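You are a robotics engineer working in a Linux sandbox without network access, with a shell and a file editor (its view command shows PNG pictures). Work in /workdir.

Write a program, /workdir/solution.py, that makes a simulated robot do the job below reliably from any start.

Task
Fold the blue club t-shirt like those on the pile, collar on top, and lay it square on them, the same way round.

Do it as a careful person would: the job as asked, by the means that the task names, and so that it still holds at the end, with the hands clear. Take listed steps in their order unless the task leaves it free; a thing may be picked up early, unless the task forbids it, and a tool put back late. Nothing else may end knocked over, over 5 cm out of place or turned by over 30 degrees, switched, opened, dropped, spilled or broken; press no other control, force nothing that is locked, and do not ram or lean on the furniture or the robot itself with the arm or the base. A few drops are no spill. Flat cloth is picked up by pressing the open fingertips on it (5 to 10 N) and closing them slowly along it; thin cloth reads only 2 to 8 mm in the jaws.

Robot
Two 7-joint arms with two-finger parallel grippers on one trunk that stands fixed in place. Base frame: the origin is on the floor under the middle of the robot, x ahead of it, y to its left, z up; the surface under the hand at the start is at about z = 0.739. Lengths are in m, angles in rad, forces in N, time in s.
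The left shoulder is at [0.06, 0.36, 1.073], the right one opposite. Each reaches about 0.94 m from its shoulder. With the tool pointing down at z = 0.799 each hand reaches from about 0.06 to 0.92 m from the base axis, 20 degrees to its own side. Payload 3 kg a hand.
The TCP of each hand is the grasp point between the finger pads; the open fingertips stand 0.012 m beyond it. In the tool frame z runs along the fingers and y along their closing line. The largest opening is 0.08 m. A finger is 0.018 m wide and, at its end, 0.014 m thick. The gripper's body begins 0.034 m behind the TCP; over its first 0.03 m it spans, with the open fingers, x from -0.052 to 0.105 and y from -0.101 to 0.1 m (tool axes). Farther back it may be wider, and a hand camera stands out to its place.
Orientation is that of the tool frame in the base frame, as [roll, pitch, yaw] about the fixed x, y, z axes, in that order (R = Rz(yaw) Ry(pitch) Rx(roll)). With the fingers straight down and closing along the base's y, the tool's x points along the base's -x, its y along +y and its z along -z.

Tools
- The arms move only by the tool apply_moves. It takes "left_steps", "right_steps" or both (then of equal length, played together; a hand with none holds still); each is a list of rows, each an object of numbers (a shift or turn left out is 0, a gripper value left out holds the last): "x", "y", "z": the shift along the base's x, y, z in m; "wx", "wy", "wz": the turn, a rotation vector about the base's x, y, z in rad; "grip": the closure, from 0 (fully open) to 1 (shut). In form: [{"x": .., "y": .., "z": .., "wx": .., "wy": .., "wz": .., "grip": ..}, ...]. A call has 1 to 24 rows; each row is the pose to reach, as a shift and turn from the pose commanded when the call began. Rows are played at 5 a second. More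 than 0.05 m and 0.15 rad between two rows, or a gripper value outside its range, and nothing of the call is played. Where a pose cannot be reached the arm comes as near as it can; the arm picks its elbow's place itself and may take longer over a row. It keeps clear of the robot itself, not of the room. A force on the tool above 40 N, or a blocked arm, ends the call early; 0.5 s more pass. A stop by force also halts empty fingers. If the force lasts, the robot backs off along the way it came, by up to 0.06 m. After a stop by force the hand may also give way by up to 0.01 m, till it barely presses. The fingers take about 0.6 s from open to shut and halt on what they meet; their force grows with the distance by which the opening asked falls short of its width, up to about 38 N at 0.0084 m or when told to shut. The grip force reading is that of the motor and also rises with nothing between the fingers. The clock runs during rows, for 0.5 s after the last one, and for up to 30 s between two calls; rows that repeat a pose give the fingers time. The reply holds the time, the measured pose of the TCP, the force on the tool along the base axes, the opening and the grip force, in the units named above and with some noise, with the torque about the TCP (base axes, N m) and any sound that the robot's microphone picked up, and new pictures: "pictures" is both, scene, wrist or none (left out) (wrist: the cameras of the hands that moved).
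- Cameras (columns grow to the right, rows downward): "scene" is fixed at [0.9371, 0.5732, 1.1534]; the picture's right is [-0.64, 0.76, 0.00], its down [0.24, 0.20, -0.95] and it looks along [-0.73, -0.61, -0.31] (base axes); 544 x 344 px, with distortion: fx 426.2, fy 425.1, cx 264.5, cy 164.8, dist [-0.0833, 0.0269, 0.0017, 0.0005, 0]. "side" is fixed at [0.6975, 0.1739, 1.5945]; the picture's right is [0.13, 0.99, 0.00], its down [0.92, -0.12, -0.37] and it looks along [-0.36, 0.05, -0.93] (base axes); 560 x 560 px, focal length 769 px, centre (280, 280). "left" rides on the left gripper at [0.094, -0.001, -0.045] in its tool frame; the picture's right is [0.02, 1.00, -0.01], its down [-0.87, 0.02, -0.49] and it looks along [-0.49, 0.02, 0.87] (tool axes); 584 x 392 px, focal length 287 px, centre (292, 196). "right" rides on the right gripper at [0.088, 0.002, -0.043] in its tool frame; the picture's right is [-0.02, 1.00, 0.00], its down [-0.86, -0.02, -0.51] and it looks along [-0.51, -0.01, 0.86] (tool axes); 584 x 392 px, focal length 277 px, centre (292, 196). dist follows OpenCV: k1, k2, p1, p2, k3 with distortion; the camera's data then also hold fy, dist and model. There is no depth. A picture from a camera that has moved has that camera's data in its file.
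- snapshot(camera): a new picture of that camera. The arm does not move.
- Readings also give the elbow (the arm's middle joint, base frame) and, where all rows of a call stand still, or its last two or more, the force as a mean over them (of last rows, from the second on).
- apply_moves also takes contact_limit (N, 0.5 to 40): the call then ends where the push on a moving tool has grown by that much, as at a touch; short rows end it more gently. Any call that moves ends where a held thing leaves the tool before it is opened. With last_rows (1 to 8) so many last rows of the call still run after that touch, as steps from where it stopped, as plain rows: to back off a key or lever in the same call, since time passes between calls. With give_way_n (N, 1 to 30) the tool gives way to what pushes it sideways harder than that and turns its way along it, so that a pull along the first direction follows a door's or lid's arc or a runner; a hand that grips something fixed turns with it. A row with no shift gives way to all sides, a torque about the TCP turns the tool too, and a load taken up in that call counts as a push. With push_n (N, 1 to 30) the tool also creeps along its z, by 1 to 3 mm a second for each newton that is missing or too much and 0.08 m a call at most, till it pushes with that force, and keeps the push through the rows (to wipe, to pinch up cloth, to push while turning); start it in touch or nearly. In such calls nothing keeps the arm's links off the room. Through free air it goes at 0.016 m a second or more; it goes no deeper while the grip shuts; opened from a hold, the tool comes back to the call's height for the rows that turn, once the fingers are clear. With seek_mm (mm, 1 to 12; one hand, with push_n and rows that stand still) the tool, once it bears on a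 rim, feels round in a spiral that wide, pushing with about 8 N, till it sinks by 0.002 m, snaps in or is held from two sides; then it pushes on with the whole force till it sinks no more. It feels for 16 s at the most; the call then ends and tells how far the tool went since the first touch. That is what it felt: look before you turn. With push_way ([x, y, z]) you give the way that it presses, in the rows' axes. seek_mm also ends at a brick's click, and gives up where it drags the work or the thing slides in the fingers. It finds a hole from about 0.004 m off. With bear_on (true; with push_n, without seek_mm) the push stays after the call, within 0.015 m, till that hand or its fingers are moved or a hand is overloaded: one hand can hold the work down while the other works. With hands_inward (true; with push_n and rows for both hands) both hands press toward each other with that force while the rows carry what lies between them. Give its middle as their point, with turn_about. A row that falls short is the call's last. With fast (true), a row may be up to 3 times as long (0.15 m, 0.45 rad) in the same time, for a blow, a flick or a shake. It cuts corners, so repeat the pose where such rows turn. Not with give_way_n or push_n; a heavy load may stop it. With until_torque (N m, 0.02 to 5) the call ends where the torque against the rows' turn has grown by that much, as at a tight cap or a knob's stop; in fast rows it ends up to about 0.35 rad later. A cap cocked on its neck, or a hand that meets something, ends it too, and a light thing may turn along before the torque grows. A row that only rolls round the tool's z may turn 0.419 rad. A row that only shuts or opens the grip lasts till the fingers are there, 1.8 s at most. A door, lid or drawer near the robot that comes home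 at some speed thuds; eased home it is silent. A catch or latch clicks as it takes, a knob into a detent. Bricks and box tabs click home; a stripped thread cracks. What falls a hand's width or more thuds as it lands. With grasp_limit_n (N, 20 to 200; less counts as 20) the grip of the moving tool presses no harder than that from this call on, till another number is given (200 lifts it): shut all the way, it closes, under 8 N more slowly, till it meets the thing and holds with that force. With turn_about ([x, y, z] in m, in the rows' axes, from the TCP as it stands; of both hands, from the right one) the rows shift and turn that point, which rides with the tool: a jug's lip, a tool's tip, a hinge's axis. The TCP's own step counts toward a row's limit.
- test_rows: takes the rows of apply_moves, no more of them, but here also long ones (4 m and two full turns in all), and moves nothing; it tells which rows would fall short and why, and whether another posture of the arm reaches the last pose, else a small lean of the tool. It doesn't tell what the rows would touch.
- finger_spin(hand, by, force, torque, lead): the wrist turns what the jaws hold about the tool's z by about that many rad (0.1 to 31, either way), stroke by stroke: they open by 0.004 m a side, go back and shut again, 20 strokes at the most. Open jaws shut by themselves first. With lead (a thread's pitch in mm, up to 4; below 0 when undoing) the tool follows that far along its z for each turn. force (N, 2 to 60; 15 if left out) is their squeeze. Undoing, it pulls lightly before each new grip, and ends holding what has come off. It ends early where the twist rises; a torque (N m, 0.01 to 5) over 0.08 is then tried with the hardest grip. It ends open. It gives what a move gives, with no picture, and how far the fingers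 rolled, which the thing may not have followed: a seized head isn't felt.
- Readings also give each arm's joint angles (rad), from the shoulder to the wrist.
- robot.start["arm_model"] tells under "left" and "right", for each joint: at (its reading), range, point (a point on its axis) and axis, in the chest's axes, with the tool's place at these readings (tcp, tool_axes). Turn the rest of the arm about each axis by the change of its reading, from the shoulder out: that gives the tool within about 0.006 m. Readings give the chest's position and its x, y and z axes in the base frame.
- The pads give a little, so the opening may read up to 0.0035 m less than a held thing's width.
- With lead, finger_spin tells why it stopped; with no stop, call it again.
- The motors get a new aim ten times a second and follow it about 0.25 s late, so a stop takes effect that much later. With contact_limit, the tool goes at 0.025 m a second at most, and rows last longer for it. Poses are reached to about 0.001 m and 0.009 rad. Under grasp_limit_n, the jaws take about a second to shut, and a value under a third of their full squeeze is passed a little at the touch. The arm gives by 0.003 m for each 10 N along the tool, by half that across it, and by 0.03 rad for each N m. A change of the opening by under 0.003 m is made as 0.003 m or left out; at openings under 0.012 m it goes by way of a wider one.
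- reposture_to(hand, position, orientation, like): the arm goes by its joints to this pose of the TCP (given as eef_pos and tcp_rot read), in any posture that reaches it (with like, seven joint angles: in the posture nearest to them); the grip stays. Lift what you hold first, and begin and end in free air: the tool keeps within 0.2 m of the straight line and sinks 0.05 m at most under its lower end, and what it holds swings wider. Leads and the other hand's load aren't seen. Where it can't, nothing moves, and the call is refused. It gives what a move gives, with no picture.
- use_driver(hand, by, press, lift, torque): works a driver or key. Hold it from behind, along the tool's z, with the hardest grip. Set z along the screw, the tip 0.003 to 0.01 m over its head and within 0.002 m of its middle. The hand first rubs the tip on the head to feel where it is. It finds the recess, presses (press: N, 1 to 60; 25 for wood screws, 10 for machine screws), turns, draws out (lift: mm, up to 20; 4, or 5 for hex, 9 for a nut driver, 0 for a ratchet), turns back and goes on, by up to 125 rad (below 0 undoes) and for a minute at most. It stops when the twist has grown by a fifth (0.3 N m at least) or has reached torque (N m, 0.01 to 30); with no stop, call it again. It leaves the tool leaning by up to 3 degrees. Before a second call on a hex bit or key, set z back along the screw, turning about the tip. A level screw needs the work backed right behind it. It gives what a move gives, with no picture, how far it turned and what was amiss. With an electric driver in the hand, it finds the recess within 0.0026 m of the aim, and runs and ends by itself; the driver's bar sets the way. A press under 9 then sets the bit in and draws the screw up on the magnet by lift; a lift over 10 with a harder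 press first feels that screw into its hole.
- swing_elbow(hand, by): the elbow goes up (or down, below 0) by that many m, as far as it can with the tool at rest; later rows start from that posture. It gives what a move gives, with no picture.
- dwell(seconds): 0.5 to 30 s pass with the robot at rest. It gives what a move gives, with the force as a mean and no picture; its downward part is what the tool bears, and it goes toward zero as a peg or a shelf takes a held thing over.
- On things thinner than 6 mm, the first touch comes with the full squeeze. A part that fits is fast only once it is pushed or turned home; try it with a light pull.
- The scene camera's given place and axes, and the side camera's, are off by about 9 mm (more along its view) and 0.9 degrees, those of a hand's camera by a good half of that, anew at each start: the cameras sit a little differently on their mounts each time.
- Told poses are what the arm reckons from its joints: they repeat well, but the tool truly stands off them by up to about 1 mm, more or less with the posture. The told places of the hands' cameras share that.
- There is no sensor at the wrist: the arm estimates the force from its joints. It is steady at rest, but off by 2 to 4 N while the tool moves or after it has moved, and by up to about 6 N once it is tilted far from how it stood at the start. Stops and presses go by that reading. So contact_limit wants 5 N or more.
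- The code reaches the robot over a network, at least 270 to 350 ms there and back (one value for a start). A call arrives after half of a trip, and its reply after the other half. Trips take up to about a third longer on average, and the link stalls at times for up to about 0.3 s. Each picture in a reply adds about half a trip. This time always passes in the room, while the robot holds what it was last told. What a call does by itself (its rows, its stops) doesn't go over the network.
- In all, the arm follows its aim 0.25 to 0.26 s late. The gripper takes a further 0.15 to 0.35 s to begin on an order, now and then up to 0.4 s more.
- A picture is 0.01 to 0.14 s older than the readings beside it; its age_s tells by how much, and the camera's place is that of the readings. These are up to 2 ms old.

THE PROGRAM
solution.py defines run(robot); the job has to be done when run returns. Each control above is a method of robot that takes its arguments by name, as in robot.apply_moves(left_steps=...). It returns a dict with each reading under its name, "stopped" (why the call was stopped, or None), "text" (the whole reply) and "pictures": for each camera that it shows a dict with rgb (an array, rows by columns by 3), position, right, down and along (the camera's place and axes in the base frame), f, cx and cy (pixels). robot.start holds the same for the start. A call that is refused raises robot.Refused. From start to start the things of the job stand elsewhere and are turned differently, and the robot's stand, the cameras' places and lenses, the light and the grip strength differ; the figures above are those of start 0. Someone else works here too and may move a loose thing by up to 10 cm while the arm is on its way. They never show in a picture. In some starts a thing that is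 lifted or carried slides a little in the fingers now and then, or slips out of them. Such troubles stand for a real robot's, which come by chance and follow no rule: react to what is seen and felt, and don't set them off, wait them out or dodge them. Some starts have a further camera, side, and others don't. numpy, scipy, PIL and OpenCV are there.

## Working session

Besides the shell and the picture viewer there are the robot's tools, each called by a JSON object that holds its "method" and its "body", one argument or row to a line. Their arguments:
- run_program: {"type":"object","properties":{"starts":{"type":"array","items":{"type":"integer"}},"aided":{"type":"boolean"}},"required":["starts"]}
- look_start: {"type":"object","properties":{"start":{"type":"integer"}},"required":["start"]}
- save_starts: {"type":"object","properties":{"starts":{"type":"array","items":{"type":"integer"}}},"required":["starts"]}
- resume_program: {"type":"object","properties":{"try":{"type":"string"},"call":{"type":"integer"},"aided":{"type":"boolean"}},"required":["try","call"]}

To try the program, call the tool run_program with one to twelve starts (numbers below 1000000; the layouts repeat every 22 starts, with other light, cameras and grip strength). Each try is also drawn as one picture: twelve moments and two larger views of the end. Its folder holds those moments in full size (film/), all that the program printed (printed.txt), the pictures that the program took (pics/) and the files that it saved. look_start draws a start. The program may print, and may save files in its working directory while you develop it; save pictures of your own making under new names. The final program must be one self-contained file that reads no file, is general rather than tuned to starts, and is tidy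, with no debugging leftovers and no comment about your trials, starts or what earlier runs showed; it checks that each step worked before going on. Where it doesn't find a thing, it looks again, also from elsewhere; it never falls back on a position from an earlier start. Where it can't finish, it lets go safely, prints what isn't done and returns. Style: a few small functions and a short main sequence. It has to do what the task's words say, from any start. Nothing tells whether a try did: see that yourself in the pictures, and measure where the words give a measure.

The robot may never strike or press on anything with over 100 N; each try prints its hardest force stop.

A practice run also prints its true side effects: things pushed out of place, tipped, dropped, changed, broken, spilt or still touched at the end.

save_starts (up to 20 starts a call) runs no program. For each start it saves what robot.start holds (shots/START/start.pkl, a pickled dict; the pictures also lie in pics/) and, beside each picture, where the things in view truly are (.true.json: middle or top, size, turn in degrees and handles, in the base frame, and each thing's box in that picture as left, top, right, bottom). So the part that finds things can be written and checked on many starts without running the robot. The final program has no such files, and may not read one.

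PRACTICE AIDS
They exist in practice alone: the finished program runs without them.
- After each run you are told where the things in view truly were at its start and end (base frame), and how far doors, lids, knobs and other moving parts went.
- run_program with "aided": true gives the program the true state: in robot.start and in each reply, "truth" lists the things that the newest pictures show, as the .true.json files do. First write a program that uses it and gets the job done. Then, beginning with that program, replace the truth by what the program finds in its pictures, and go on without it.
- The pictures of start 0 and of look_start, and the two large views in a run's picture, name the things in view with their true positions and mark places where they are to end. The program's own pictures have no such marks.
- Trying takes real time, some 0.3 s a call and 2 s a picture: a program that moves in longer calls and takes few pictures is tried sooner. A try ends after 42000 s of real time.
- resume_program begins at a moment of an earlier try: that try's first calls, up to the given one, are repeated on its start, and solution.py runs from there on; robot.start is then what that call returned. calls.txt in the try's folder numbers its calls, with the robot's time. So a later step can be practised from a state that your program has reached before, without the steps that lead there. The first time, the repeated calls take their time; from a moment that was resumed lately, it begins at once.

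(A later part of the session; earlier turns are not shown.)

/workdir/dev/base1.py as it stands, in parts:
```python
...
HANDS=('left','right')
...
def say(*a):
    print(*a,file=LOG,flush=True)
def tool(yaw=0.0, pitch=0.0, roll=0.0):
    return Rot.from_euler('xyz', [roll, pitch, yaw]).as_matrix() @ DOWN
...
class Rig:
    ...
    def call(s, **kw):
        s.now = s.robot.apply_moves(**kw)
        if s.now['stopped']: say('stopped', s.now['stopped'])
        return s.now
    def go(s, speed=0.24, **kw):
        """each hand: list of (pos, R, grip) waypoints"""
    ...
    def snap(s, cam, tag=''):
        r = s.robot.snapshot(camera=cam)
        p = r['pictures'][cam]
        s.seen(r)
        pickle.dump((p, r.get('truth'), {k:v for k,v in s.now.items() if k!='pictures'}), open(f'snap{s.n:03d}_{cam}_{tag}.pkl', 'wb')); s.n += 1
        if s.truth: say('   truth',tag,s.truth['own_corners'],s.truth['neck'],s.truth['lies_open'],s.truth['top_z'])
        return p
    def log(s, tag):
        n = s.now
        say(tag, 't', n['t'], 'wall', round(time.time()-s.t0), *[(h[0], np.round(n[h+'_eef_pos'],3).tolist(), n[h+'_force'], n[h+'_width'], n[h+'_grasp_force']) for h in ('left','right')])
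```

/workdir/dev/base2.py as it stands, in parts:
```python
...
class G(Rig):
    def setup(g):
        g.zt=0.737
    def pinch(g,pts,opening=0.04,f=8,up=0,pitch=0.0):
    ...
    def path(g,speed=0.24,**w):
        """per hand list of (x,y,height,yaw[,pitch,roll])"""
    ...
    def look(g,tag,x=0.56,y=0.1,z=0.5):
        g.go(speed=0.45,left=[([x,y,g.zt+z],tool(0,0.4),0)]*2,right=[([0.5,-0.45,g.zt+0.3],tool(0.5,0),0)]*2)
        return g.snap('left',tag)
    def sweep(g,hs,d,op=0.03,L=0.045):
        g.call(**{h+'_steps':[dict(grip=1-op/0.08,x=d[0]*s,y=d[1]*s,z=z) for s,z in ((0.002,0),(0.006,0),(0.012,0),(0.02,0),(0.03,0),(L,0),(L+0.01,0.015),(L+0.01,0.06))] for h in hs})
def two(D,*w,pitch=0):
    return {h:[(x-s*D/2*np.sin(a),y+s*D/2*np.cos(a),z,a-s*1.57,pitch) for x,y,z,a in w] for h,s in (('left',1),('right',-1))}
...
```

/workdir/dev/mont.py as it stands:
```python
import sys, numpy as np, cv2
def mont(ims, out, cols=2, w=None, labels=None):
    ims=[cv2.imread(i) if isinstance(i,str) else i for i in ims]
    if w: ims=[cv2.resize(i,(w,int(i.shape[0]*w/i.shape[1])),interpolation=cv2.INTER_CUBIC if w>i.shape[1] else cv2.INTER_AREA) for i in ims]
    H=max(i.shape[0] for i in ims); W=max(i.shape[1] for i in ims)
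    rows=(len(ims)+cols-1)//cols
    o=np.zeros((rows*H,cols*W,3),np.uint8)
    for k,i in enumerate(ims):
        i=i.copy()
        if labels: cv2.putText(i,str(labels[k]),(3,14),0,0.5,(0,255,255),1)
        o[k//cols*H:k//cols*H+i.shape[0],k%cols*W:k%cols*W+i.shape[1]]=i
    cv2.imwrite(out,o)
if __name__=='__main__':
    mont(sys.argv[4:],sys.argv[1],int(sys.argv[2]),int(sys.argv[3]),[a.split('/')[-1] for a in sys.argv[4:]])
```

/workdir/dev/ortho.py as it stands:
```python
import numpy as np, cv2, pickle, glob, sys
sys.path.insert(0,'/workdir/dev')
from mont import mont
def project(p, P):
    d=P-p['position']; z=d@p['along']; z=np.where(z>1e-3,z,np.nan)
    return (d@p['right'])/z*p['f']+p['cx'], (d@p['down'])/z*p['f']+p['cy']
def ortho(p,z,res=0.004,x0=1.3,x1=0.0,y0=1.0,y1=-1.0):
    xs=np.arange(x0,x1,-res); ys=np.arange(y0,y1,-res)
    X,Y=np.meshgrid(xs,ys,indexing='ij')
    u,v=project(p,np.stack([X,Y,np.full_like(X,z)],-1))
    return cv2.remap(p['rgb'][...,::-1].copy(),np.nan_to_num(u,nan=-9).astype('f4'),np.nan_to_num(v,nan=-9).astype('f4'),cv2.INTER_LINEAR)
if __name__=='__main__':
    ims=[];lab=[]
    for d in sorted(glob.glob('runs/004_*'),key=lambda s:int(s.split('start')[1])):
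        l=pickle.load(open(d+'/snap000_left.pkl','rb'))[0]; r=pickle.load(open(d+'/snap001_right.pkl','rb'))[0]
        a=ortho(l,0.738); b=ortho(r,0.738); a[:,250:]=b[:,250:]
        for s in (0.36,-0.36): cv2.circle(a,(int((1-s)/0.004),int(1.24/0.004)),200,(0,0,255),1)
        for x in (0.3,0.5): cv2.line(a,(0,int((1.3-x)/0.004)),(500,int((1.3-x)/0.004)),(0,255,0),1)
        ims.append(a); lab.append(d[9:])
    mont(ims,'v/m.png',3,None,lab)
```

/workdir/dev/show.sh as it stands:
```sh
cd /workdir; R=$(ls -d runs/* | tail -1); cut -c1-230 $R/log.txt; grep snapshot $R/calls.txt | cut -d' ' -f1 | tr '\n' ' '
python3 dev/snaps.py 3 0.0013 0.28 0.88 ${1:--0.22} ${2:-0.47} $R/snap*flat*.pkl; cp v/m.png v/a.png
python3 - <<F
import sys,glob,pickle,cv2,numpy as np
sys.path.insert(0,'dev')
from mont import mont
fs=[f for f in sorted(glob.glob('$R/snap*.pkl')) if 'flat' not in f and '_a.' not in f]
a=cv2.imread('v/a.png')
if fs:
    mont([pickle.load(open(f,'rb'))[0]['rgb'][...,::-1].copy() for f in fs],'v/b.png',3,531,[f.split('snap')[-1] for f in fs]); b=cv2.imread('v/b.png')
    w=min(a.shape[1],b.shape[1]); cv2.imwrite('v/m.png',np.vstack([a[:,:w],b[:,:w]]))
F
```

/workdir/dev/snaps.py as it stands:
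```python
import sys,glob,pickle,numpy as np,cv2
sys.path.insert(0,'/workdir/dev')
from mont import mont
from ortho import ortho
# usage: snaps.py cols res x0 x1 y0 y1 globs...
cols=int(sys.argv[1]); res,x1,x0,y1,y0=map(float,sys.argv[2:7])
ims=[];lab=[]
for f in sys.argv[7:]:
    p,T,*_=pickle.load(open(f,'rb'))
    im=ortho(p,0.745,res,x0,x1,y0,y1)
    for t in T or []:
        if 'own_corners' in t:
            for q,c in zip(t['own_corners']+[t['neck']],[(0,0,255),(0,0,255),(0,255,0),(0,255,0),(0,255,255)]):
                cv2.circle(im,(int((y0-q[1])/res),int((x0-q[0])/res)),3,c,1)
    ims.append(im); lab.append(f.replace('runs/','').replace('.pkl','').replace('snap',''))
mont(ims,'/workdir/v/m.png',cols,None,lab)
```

View /workdir/start0/pics/000_side.png

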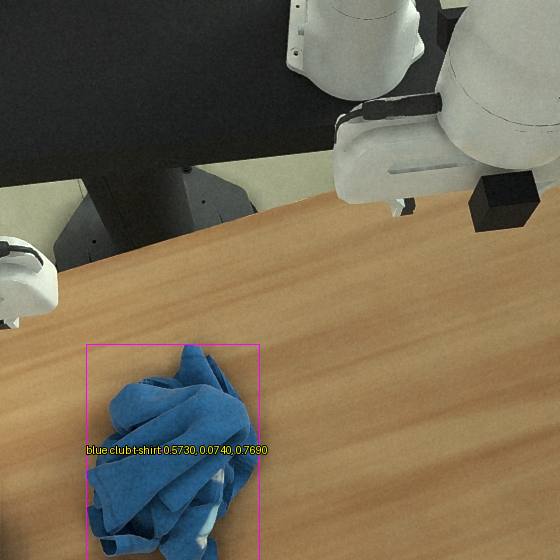

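```bash
cd /workdir; ls runs/011_start13 runs/004_start1; python3 dev/snaps.py 2 0.0013 0.28 0.88 -0.62 0.40 runs/011_start13/snap*flat*.pkl runs/004_start1/snap001_right.pkl runs/004_start10/snap001_right.pkl; cat shots/13/pics/*right*.true.json | head -80
```

```text
runs/004_start1:
calls.txt
film
film.png
pics
printed.txt
snap000_left.pkl
snap001_right.pkl
solution.py

runs/011_start13:
calls.txt
film
film.png
log.txt
pics
printed.txt
snap000_left_a.pkl
snap001_scene_z1.pkl
snap002_left_flatstrip.pkl
snap003_scene_h1.pkl
snap004_scene_h2.pkl
snap005_left_flatpacket.pkl
solution.py
{"time_s": 0.0, "things": [{"name": "blue club t-shirt", "centre": [0.581, -0.019, 0.767], "corners": [[0.55, 0.077, 0.746], [0.463, 0.043, 0.752], [0.604, -0.122, 0.75], [0.7, -0.018, 0.743]], "top_z": 0.825, "own_corners": [[0.501, -0.023, 0.739], [0.579, -0.049, 0.742], [0.596, -0.104, 0.738], [0.501, 0.049, 0.738]], "lies_open": 0.18, "neck": [0.683, -0.011, 0.746], "box": [378, 0, 584, 173]}, {"name": "folded club t-shirt", "centre": [0.533, -0.449, 0.768], "size": [0.215, 0.244, 0.021], "yaw": -116.0, "tilt": 0, "foot_top_z": [0.758, 0.779], "box": [0, 0, 124, 132]}, {"name": "folded club t-shirt", "centre": [0.539, -0.456, 0.747], "size": [0.215, 0.244, 0.021], "yaw": -119.0, "tilt": 0, "foot_top_z": [0.736, 0.759], "box": [111, 0, 129, 80]}]}
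```

View /workdir/v/m.png

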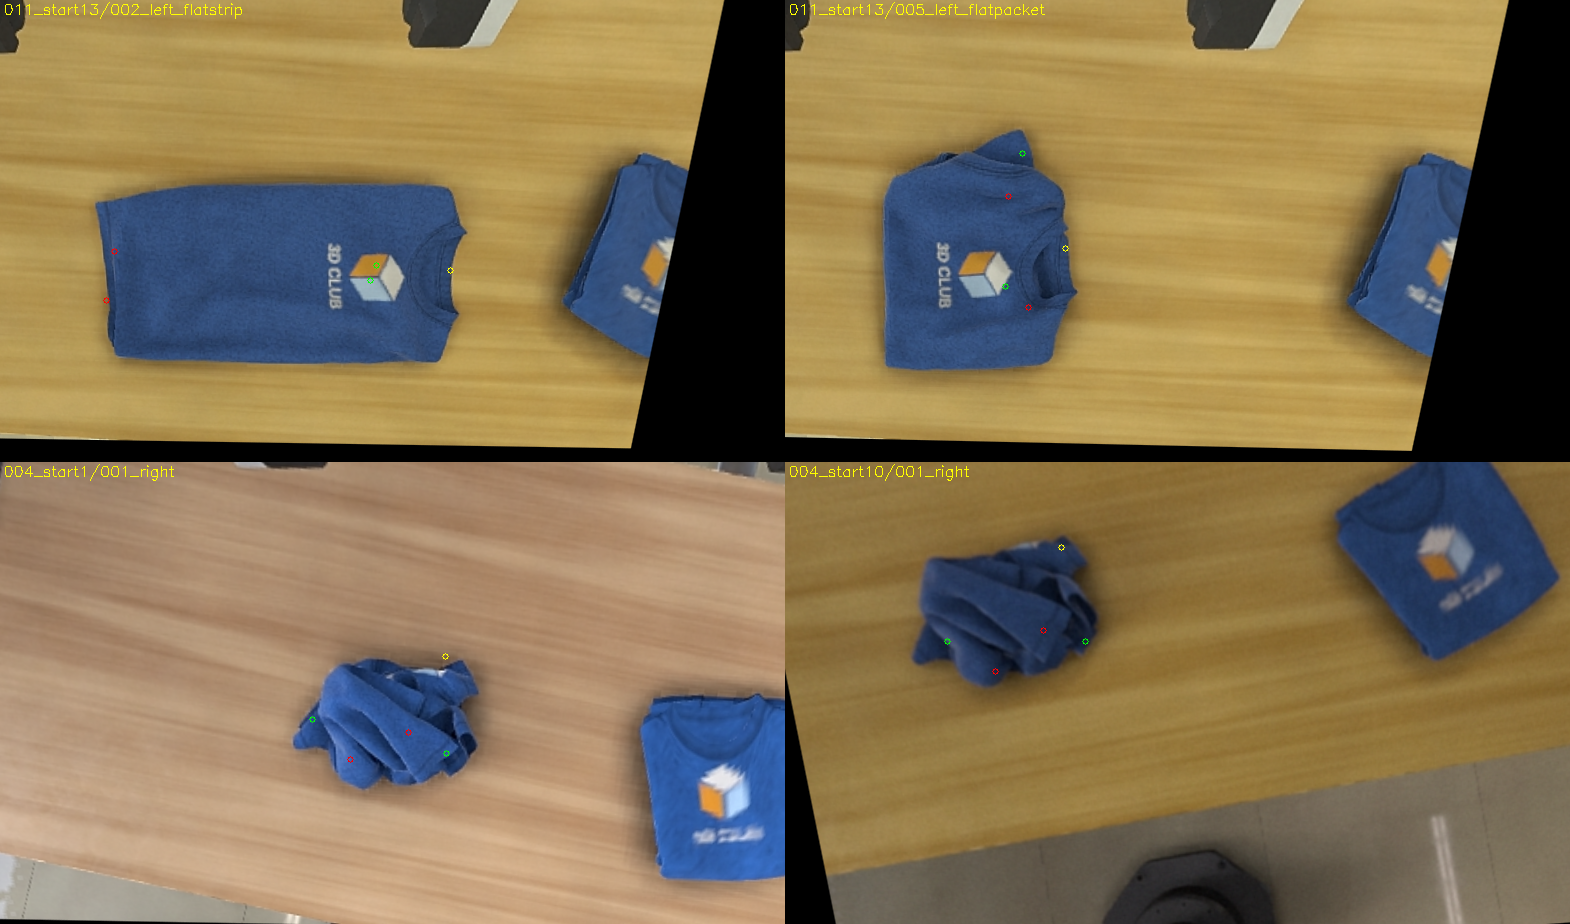

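```bash
cd /workdir; cat > dev/e9.py <<'E'
PC=np.array([0.533,-0.449]); U=np.array([0.899,-0.438]); V=np.array([0.438,0.899])
def half(g):
    c=np.array([0.524,0.035]); D=0.207
    g.go(speed=0.4,left=([c[0]+0.12,c[1]+0.1,g.zt+0.25],tool(-1.8)),right=([c[0]-0.12,c[1]-0.2,g.zt+0.25],tool(0.3)))
    g.pinch({'left':(c+[D/2,0],-3.13),'right':(c-[D/2,0],0)},0.05,up=0.003,pitch=-0.33)
    A=-1.56; D+=0.003; B=-0.453; t=PC+0.40*V-0.10*U
    g.path(**two(D,(c[0],c[1],0.12,A),(c[0]+0.02,c[1],0.24,-1.2),(c[0]+0.05,c[1]-0.02,0.28,-0.9),(*(t+0.12*U),0.27,B),pitch=-0.33)); g.log('hang'); g.snap('scene','h1')
    g.path(speed=0.15,**two(D,(*(t+0.11*U),0.23,B),(*(t-0.11*U),0.045,B),(*(t-0.125*U),0.03,B),pitch=-0.33)); g.snap('scene','h2')
    g.sweep(HANDS,-U); g.look('flatpacket',0.56,-0.05,0.4)
def run(robot):
    g=G(robot); g.setup(); half(g)
E
cat dev/base1.py dev/base2.py dev/e9.py > solution.py
```

```text
(no output)
```

{"method": "resume_program", "body": {
  "try": "011_start13",
  "call": 61,
  "aided": true
}}

```text
start 13: the program ran to its end; ended at 184 s after 12 calls; force stops 0; side effects: none; picture: runs/013_start13/film.png
truly, at the start (base frame, m): blue club t-shirt middle [0.581, -0.019, 0.767], its own corners (two of the hem, then the upper outer ends) [[0.501, -0.023, 0.739], [0.579, -0.049, 0.742], [0.596, -0.104, 0.738], [0.501, 0.049, 0.738]], the middle of its top edge [0.683, -0.011, 0.746], 18% lying open; folded club t-shirt middle [0.533, -0.449, 0.768], turned -116.0 degrees; folded club t-shirt middle [0.539, -0.456, 0.747], turned -119.0 degrees
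truly, at the end (base frame, m): blue club t-shirt middle [0.593, -0.002, 0.751], its own corners (two of the hem, then the upper outer ends) [[0.694, 0.028, 0.74], [0.65, -0.083, 0.749], [0.617, -0.073, 0.752], [0.685, 0.021, 0.756]], the middle of its top edge [0.705, -0.044, 0.75], 33% lying open; folded club t-shirt middle [0.533, -0.449, 0.768], turned -116.0 degrees; folded club t-shirt middle [0.539, -0.456, 0.747], turned -119.0 degrees
```

```bash
cd /workdir; bash dev/show.sh -0.45 0.24
```

```text
pinched t 167.9 wall 88 ('l', [0.625, 0.034, 0.756], [-0.2, 0.1, 7.4], 0.0075, 12.4) ('r', [0.426, 0.035, 0.754], [0.4, 1.9, 8.7], 0.0036, 29.5)
  firm t 169.1 wall 103 ('l', [0.624, 0.034, 0.759], [1.1, -0.3, -2.3], 0.007, 10.2) ('r', [0.426, 0.035, 0.759], [0.5, 1.1, 0.9], 0.0036, 29.9)
hang t 173.1 wall 161 ('l', [0.772, -0.004, 1.007], [1.7, -2.3, -3.2], 0.0065, 8.5) ('r', [0.68, -0.193, 1.007], [-0.1, 0.4, 0.4], 0.0034, 29.2)
   truth h1 [[0.765, -0.029, 0.781], [0.705, -0.116, 0.776], [0.722, -0.124, 0.845], [0.781, -0.031, 0.819]] [0.773, -0.086, 0.788] 0.13 1.011
   truth h2 [[0.699, 0.017, 0.741], [0.651, -0.089, 0.75], [0.619, -0.078, 0.752], [0.691, 0.011, 0.756]] [0.707, -0.057, 0.757] 0.31 0.786
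   truth flatpacket [[0.694, 0.028, 0.74], [0.65, -0.083, 0.749], [0.617, -0.073, 0.752], [0.685, 0.021, 0.756]] [0.705, -0.044, 0.75] 0.33 0.777
5 8 13 16 21 26 36 41 42 50 51 57 61 68 70 73 
```

View /workdir/v/m.png

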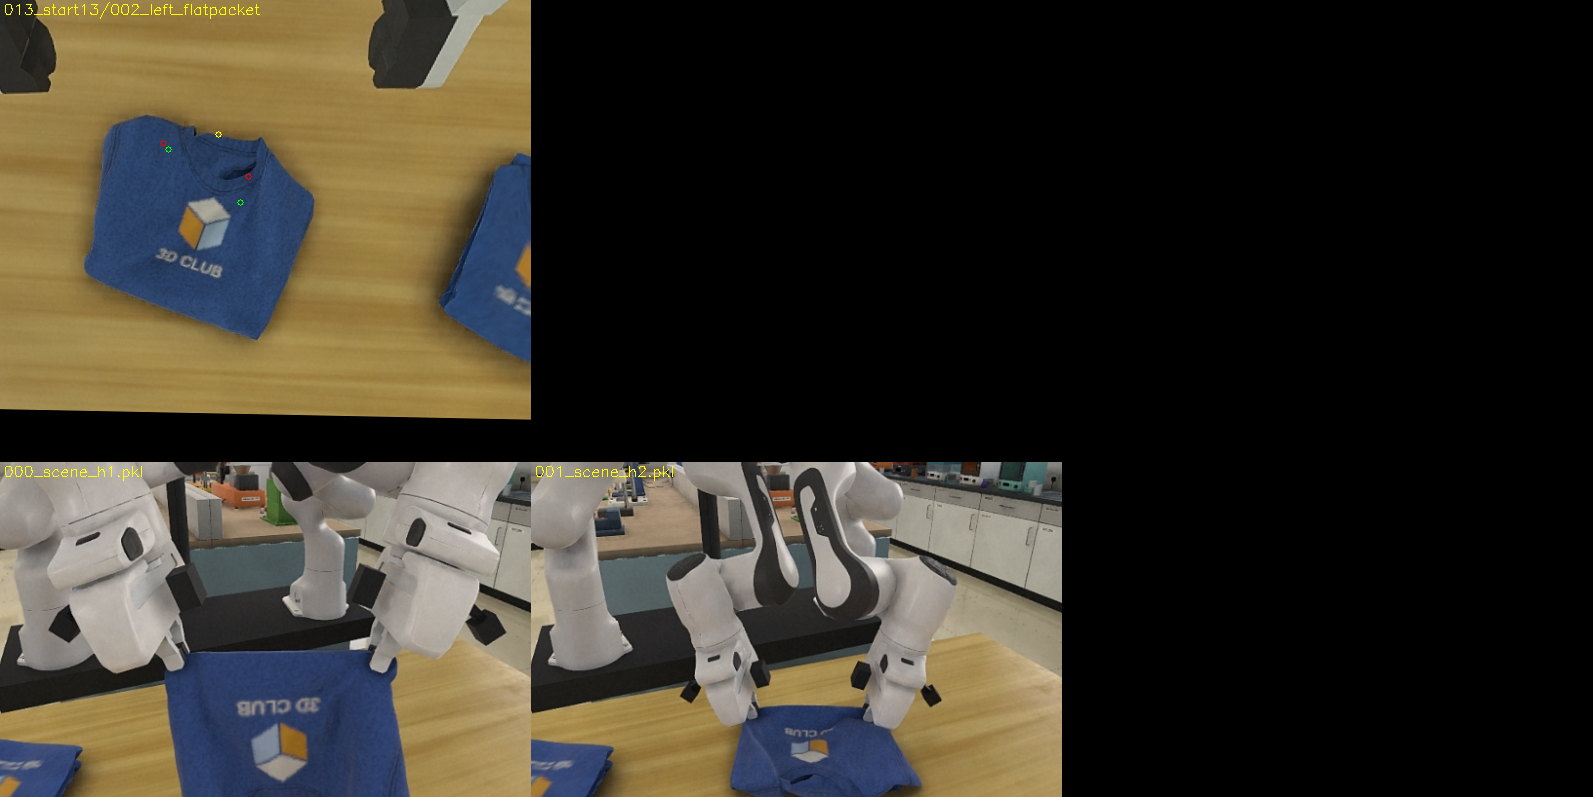

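```bash
cd /workdir; cat > dev/base3.py <<'E'

PC=np.array([0.533,-0.449]); U=np.array([0.899,-0.438]); V=np.array([0.438,0.899])
def pinch(g,pts,opening=0.04,f=8,up=0,pitch=0.0,roll=0.0):
    zt=g.zt
    g.go(speed=0.45,**{h:[([*xy,zt+0.10],tool(yaw,pitch,roll),1-opening/0.08)]*2 for h,(xy,yaw) in pts.items()})
    g.go(**{h:([*xy,zt+0.022+up],tool(yaw,pitch,roll)) for h,(xy,yaw) in pts.items()})
    r=[dict(grip=float(x),x=0.0003*(i%2*2-1)) for i,x in enumerate(np.linspace(1-opening/0.08,0.78,5)[1:])]
    g.call(**{h+'_steps':[{}]*5+r+[dict(grip=1)] for h in pts},push_n=f); g.log('pinched')
    assert all(g.now[h+'_width']>0.0008 for h in pts)
def lookpile(g,tag):
    g.go(speed=0.4,right=[([*(PC-[0.04,0]),g.zt+0.33],tool(0,0.45),0)]*2)
    g.snap('right',tag)
def watch(g):
    g.go(speed=0.4,left=[([0.62,0.05,g.zt+0.3],tool(-1.65,-0.45),0)]*2)
E
cat > dev/e10.py <<'E'
def run(robot):
    g=G(robot); g.setup(); watch(g)
    p=np.array([0.545,-0.138])+0.008*V; yaw=-0.42
    pinch(g,{'right':(p,yaw)},0.06,up=0.003,roll=0.0)
    e=PC-0.10*V
    g.path(speed=0.15,right=[(*(p-0.03*V),0.03,yaw),(*(PC+0.16*V),0.07,-0.45),(*(PC+0.08*V),0.07,-0.45)]); g.snap('left','d1')
    g.path(speed=0.15,right=[(*PC,0.065,-0.45)]); g.snap('left','d2')
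    g.path(speed=0.15,right=[(*e,0.065,-0.45)]); g.snap('left','d3')
    g.sweep(['right'],-V); lookpile(g,'flatpile')
E
cat dev/base1.py dev/base2.py dev/base3.py dev/e10.py > solution.py
```

```text
(no output)
```

{"method": "resume_program", "body": {
  "try": "013_start13",
  "call": 73,
  "aided": true
}}

```text
start 13: the program ran to its end; ended at 210 s after 13 calls; force stops 0; side effects: none; picture: runs/014_start13/film.png
truly, at the start (base frame, m): blue club t-shirt middle [0.581, -0.019, 0.767], its own corners (two of the hem, then the upper outer ends) [[0.501, -0.023, 0.739], [0.579, -0.049, 0.742], [0.596, -0.104, 0.738], [0.501, 0.049, 0.738]], the middle of its top edge [0.683, -0.011, 0.746], 18% lying open; folded club t-shirt middle [0.533, -0.449, 0.768], turned -116.0 degrees; folded club t-shirt middle [0.539, -0.456, 0.747], turned -119.0 degrees
truly, at the end (base frame, m): blue club t-shirt middle [0.534, -0.396, 0.778], its own corners (two of the hem, then the upper outer ends) [[0.63, -0.252, 0.739], [0.651, -0.354, 0.749], [0.539, -0.52, 0.786], [0.615, -0.271, 0.757]], the middle of its top edge [0.611, -0.472, 0.78], 32% lying open; folded club t-shirt middle [0.523, -0.492, 0.768], turned -109.0 degrees; folded club t-shirt middle [0.539, -0.458, 0.747], turned -118.0 degrees
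```

```bash
cd /workdir; bash dev/show.sh -0.75 -0.06
```

```text
pinched t 197.9 wall 87 ('l', [0.62, 0.05, 1.038], [1.0, -1.0, -1.4], 0.0801, 0.1) ('r', [0.549, -0.13, 0.755], [0.6, 0.6, 6.9], 0.0073, 5.4)
   truth d1 [[0.685, -0.151, 0.739], [0.684, -0.266, 0.75], [0.615, -0.335, 0.762], [0.67, -0.161, 0.755]] [0.692, -0.272, 0.758] 0.29 0.814
   truth d2 [[0.67, -0.162, 0.74], [0.687, -0.28, 0.75], [0.589, -0.403, 0.784], [0.656, -0.176, 0.756]] [0.664, -0.348, 0.772] 0.31 0.815
   truth d3 [[0.637, -0.236, 0.739], [0.659, -0.344, 0.751], [0.548, -0.496, 0.784], [0.623, -0.253, 0.757]] [0.626, -0.44, 0.784] 0.31 0.825
   truth flatpile [[0.63, -0.252, 0.739], [0.651, -0.354, 0.749], [0.539, -0.52, 0.786], [0.615, -0.271, 0.757]] [0.611, -0.472, 0.78] 0.32 0.831
5 8 13 16 21 26 36 41 42 50 51 57 61 68 70 73 79 81 83 86 
```

View /workdir/v/m.png

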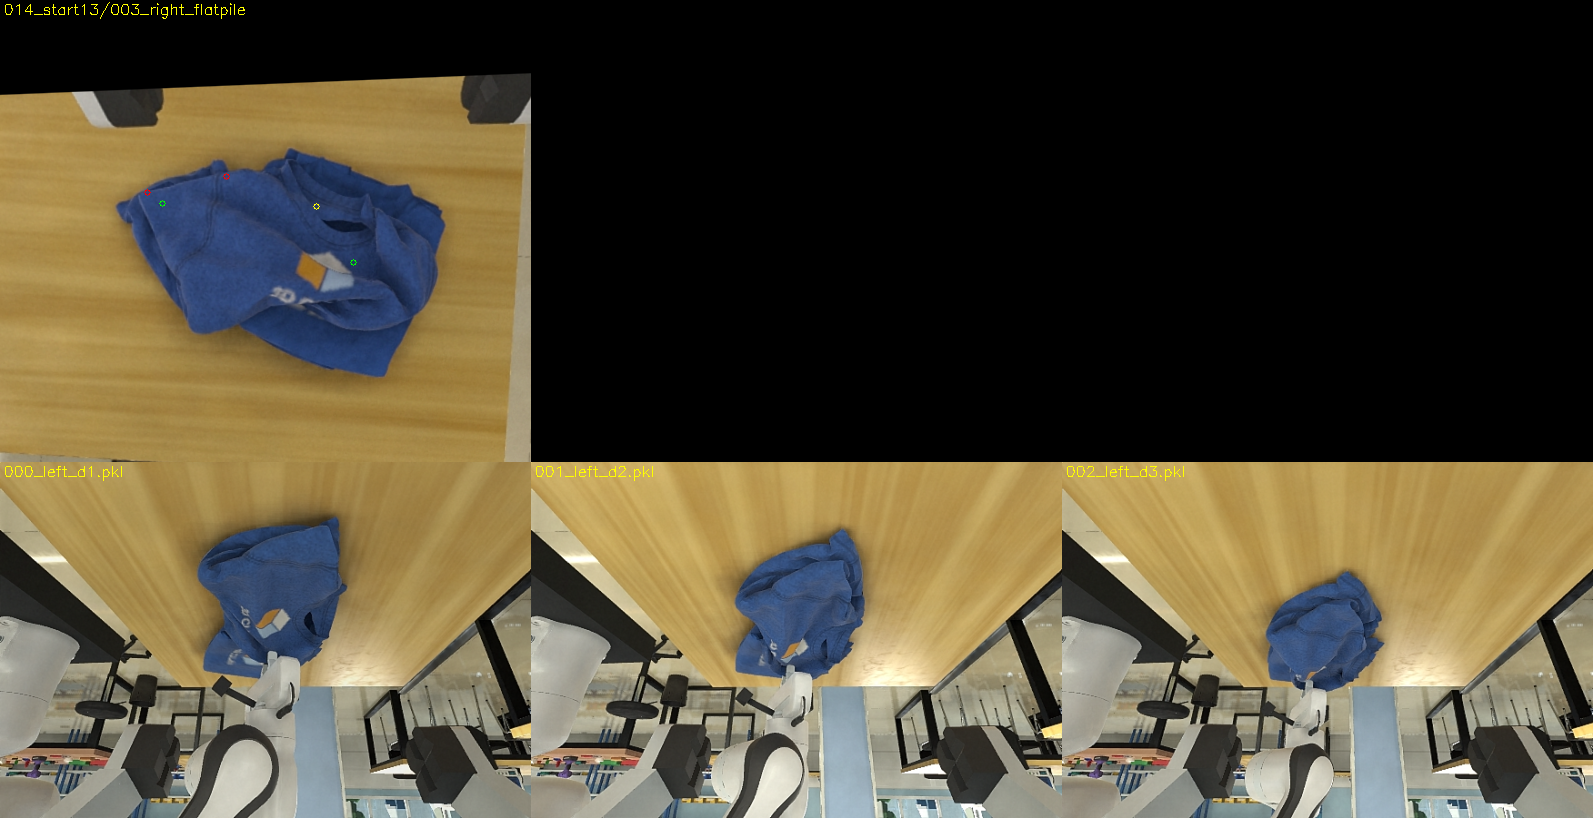

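```bash
cd /workdir; cat > dev/e11.py <<'E'
def run(robot):
    g=G(robot); g.setup()
    def piles(tag):
        r=robot.snapshot(camera='scene'); say(tag,[(t['centre'],t['yaw']) for t in r['truth'] if t['name'].startswith('folded')])
    r=robot.test_rows(left_steps=[dict(x=0.1),dict(x=0.7),dict(y=-0.4,z=-0.08),dict()],right_steps=[{}]*4); say({k:v for k,v in r.items() if k!='pictures'})
    r=robot.test_rows(left_steps=[dict(x=0.1)],right_steps=[{}]); say({k:v for k,v in r.items() if k!='pictures'})
    th0=-0.453
    def arc(L,k,slip,n=8):
        out=[(PC.copy(),th0)]
        for i in range(n):
            c,th=out[-1]; m=th+k*L/n/2+1.571+slip
            out.append((c+L/n*np.array([np.cos(m),np.sin(m)]),th+k*L/n))
        return out
    A=arc(0.18,2.5,0.2); say('goal',A[-1])
    def hand(c,th,s,gap,z,pitch):
        v=np.array([-np.sin(th),np.cos(th)])
        return ([*(c-s*v*(0.1075+0.009+gap)),g.zt+z],tool(th+1.571,pitch),0)
    g.go(speed=0.4,right=[hand(*A[0],1,0.03,0.15,0)]*2)
    g.go(right=[hand(*A[0],1,0.03,0.02,0)]); g.log('down')
    g.go(speed=0.1,right=[hand(*a,1,0,0.02,0) for a in A]); g.log('pushed'); piles('out'); g.snap('scene','p1')
    g.go(right=[hand(*A[-1],1,0.03,0.02,0),hand(*A[-1],1,0.03,0.2,0),hand(*A[-1],-1,0.02,0.2,0.6),hand(*A[-1],-1,0.02,0.022,0.6)]); g.log('down'); g.snap('scene','p2')
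    g.go(speed=0.1,right=[hand(*a,-1,0.005,0.022,0.6) for a in A[::-1]]); g.log('pushed'); piles('back'); g.snap('scene','p3')
    g.go(right=[hand(*A[0],-1,0.06,0.03,0.6),hand(*A[0],-1,0.06,0.2,0.6)]); lookpile(g,'flatpile')
E
cat dev/base1.py dev/base2.py dev/base3.py dev/e11.py > solution.py
```

```text
(no output)
```

{"method": "resume_program", "body": {
  "try": "009_start13",
  "call": 50,
  "aided": true
}}

```text
start 13: the program ran to its end; ended at 150 s after 15 calls; force stops 0; side effects: none; picture: runs/015_start13/film.png
truly, at the start (base frame, m): blue club t-shirt middle [0.581, -0.019, 0.767], its own corners (two of the hem, then the upper outer ends) [[0.501, -0.023, 0.739], [0.579, -0.049, 0.742], [0.596, -0.104, 0.738], [0.501, 0.049, 0.738]], the middle of its top edge [0.683, -0.011, 0.746], 18% lying open; folded club t-shirt middle [0.533, -0.449, 0.768], turned -116.0 degrees; folded club t-shirt middle [0.539, -0.456, 0.747], turned -119.0 degrees
truly, at the end (base frame, m): blue club t-shirt middle [0.597, 0.153, 0.742], its own corners (two of the hem, then the upper outer ends) [[0.55, 0.436, 0.751], [0.312, 0.214, 0.748], [0.514, -0.078, 0.746], [0.813, 0.174, 0.757]], the middle of its top edge [0.755, 0.012, 0.74], 88% lying open; folded club t-shirt middle [0.516, -0.429, 0.768], turned -120.0 degrees; folded club t-shirt middle [0.526, -0.424, 0.747], turned -120.0 degrees
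```

```bash
cd /workdir; bash dev/show.sh -0.75 -0.06; head -2 $(ls -d runs/* | tail -1)/log.txt; grep -h pinched runs/0{09,10,11}_start13/log.txt
```

```text
{'stopped': None, 'text': 'left hand would fall short: row 1, 2, 3, 4 (row 1: the arm is stretched; short by 0.044 m and 0.0 rad; another posture of the arm reaches the last pose)', 'left hand would fall short': 'row 1, 2, 3, 4 (r
{'stopped': None, 'text': 'left hand would fall short: row 1 (row 1: the arm is stretched; short by 0.044 m and 0.0 rad; no clear posture reaches the last pose from here; it does with the tool turned by [0.0, -0.524, 0.0] rad abou
goal (array([ 0.53796125, -0.27056033]), -0.0030000000000000304)
down t 131.2 wall 2 ('l', [0.559, 0.1, 1.238], [0.2, -1.0, -1.9], 0.0798, 0.0) ('r', [0.469, -0.581, 0.758], [-0.2, 1.4, 0.8], 0.0801, 0.1)
pushed t 135.5 wall 7 ('l', [0.56, 0.1, 1.237], [1.4, -0.6, -1.5], 0.0798, 0.1) ('r', [0.538, -0.387, 0.756], [0.5, -0.9, 1.3], 0.0801, 0.1)
out [([0.55, -0.27, 0.747], -89.0), ([0.537, -0.269, 0.768], -87.0)]
   truth p1 [[0.55, 0.436, 0.751], [0.312, 0.214, 0.748], [0.514, -0.078, 0.746], [0.813, 0.174, 0.757]] [0.755, 0.012, 0.74] 0.88 0.769
down t 140.2 wall 11 ('l', [0.559, 0.1, 1.238], [1.1, -2.6, -0.8], 0.0798, 0.0) ('r', [0.538, -0.133, 0.759], [0.2, 1.6, 1.2], 0.0801, 0.1)
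   truth p2 [[0.55, 0.436, 0.751], [0.312, 0.214, 0.748], [0.514, -0.078, 0.746], [0.813, 0.174, 0.757]] [0.755, 0.012, 0.74] 0.88 0.769
pushed t 144.8 wall 19 ('l', [0.56, 0.1, 1.237], [2.2, 0.4, -2.0], 0.0798, 0.1) ('r', [0.589, -0.337, 0.765], [2.3, 8.9, 15.3], 0.0798, 0.0)
back [([0.526, -0.424, 0.747], -120.0), ([0.516, -0.429, 0.768], -120.0)]
   truth p3 [[0.55, 0.436, 0.751], [0.312, 0.214, 0.748], [0.514, -0.078, 0.746], [0.813, 0.174, 0.757]] [0.755, 0.012, 0.74] 0.88 0.769
   truth flatpile [[0.55, 0.436, 0.751], [0.312, 0.214, 0.748], [0.514, -0.078, 0.746], [0.813, 0.174, 0.757]] [0.755, 0.012, 0.74] 0.88 0.769
5 8 13 16 21 26 36 41 42 50 56 57 59 61 62 65 {'stopped': None, 'text': 'left hand would fall short: row 1, 2, 3, 4 (row 1: the arm is stretched; short by 0.044 m and 0.0 rad; another posture of the arm reaches the last pose)', 'left hand would fall short': 'row 1, 2, 3, 4 (row 1: the arm is stretched; short by 0.044 m and 0.0 rad; another posture of the arm reaches the last pose)', 'truth': [{'name': 'blue club t-shirt', 'centre': [0.597, 0.153, 0.742], 'corners': [[0.545, 0.446, 0.751], [0.303, 0.217, 0.745], [0.506, -0.09, 0.749], [0.85, 0.203, 0.746]], 'top_z': 0.769, 'own_corners': [[0.55, 0.436, 0.751], [0.312, 0.214, 0.748], [0.514, -0.078, 0.746], [0.813, 0.174, 0.757]], 'lies_open': 0.88, 'neck': [0.755, 0.012, 0.74]}, {'name': 'folded club t-shirt', 'centre': [0.533, -0.449, 0.768], 'size': [0.215, 0.244, 0.021], 'yaw': -116.0, 'tilt': 0, 'foot_top_z': [0.758, 0.779]}, {'name': 'folded club t-shirt', 'centre': [0.539, -0.456, 0.747], 'size': [0.215, 0.244, 0.021], 'yaw': -119.0, 'tilt': 0, 'foot_top_z': [0.736, 0.759]}]}
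{'stopped': None, 'text': 'left hand would fall short: row 1 (row 1: the arm is stretched; short by 0.044 m and 0.0 rad; no clear posture reaches the last pose from here; it does with the tool turned by [0.0, -0.524, 0.0] rad about the base axes)', 'left hand would fall short': 'row 1 (row 1: the arm is stretched; short by 0.044 m and 0.0 rad; no clear posture reaches the last pose from here; it does with the tool turned by [0.0, -0.524, 0.0] rad about the base axes)', 'truth': [{'name': 'blue club t-shirt', 'centre': [0.597, 0.153, 0.742], 'corners': [[0.545, 0.446, 0.751], [0.303, 0.217, 0.745], [0.506, -0.09, 0.749], [0.85, 0.203, 0.746]], 'top_z': 0.769, 'own_corners': [[0.55, 0.436, 0.751], [0.312, 0.214, 0.748], [0.514, -0.078, 0.746], [0.813, 0.174, 0.757]], 'lies_open': 0.88, 'neck': [0.755, 0.012, 0.74]}, {'name': 'folded club t-shirt', 'centre': [0.533, -0.449, 0.768], 'size': [0.215, 0.244, 0.021], 'yaw': -116.0, 'tilt': 0, 'foot_top_z': [0.758, 0.779]}, {'name': 'folded club t-shirt', 'centre': [0.539, -0.456, 0.747], 'size': [0.215, 0.244, 0.021], 'yaw': -119.0, 'tilt': 0, 'foot_top_z': [0.736, 0.759]}]}
pinched t 112.5 wall 62 ('l', [0.733, 0.238, 0.752], [-0.5, 0.8, 7.8], 0.0026, 37.6) ('r', [0.726, -0.053, 0.752], [-0.2, 1.7, 7.8], 0.0062, 5.6)
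pinched t 136.9 wall 169 ('l', [0.369, 0.232, 0.753], [1.9, -1.2, 7.3], 0.0021, 38.3) ('r', [0.658, -0.046, 0.752], [1.3, 1.6, 8.0], 0.0031, 37.5)
pinched t 166.6 wall 343 ('l', [0.547, 0.044, 0.752], [-0.3, -0.2, 8.1], 0.0057, 5.3) ('r', [0.5, -0.35, 1.037], [-0.2, -0.3, -0.3], 0.0801, 0.1)
pinched t 140.5 wall 65 ('l', [0.369, 0.232, 0.753], [0.7, -2.5, 8.0], 0.006, 4.4) ('r', [0.659, -0.046, 0.752], [0.3, 1.3, 7.0], 0.0029, 38.0)
pinched t 136.3 wall 37 ('l', [0.369, 0.232, 0.753], [2.5, -0.5, 8.7], 0.0021, 38.3) ('r', [0.659, -0.045, 0.752], [0.1, 1.1, 8.7], 0.0031, 37.6)
pinched t 167.1 wall 219 ('l', [0.608, 0.041, 0.758], [0.1, -1.4, 8.4], 0.006, 6.2) ('r', [0.44, 0.042, 0.754], [0.0, 2.4, 8.0], 0.0052, 4.4)
```

View /workdir/v/m.png

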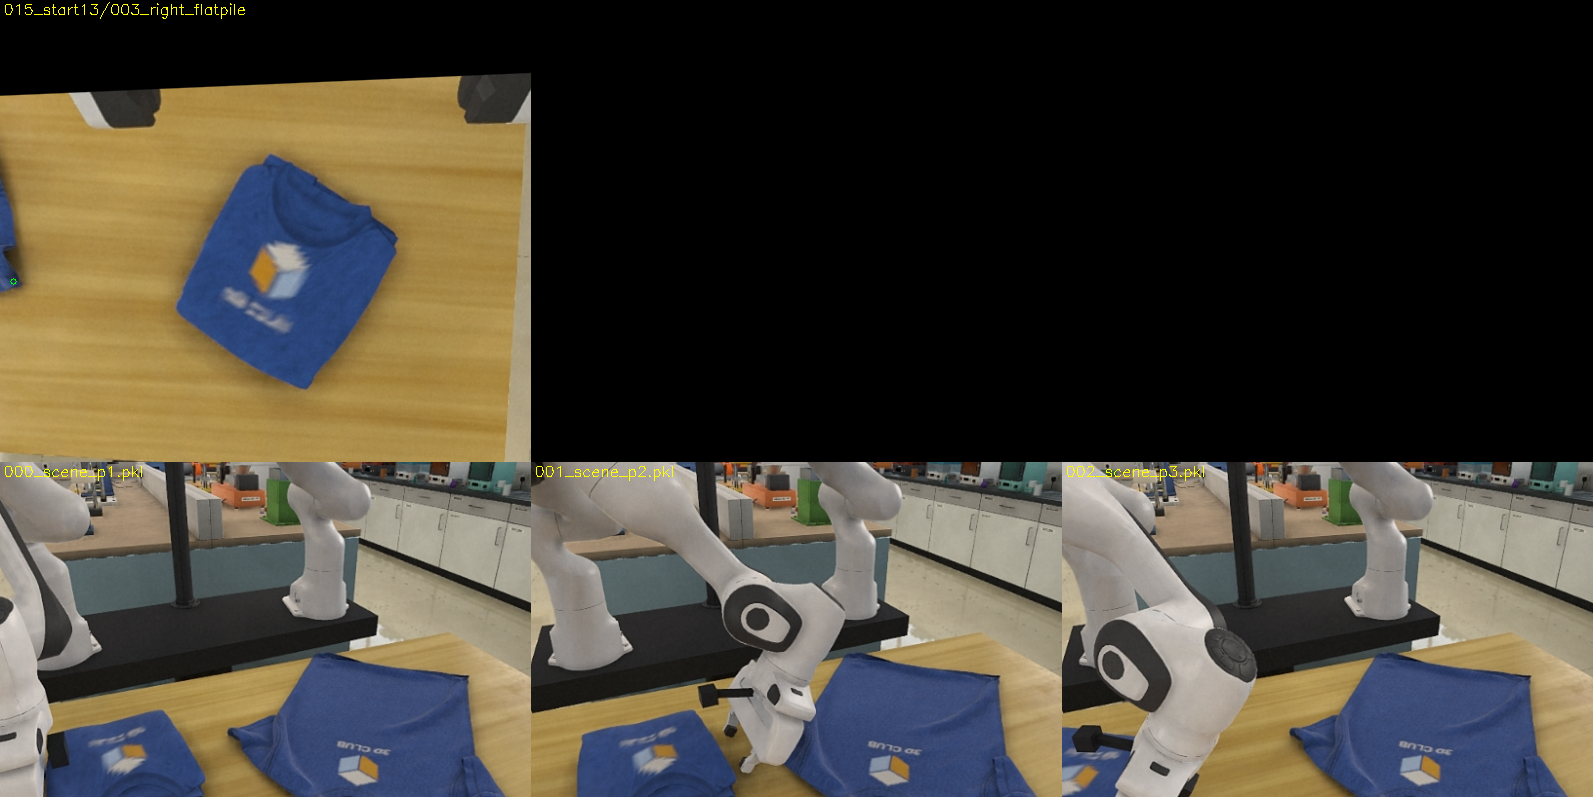

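```bash
cd /workdir; cat > dev/e12.py <<'E'
def run(robot):
    g=G(robot)
    for x,y,z,yaw,pitch in ((0.56,0.27,1.36,0.0,0.42),(0.56,0.22,1.12,-1.2,0.25),(0.52,0.22,1.2,-2.7,0.55)):
        g.go(speed=0.45,**{h:[([x,s*y,z],tool(s*yaw,pitch))]*2 for h,s in (('left',1),('right',-1))}); g.log('view')
        for h in HANDS: g.snap(h)
    pickle.dump(robot.start,open('start.pkl','wb'))
E
cat dev/base1.py dev/base2.py dev/e12.py > solution.py
```

```text
(no output)
```

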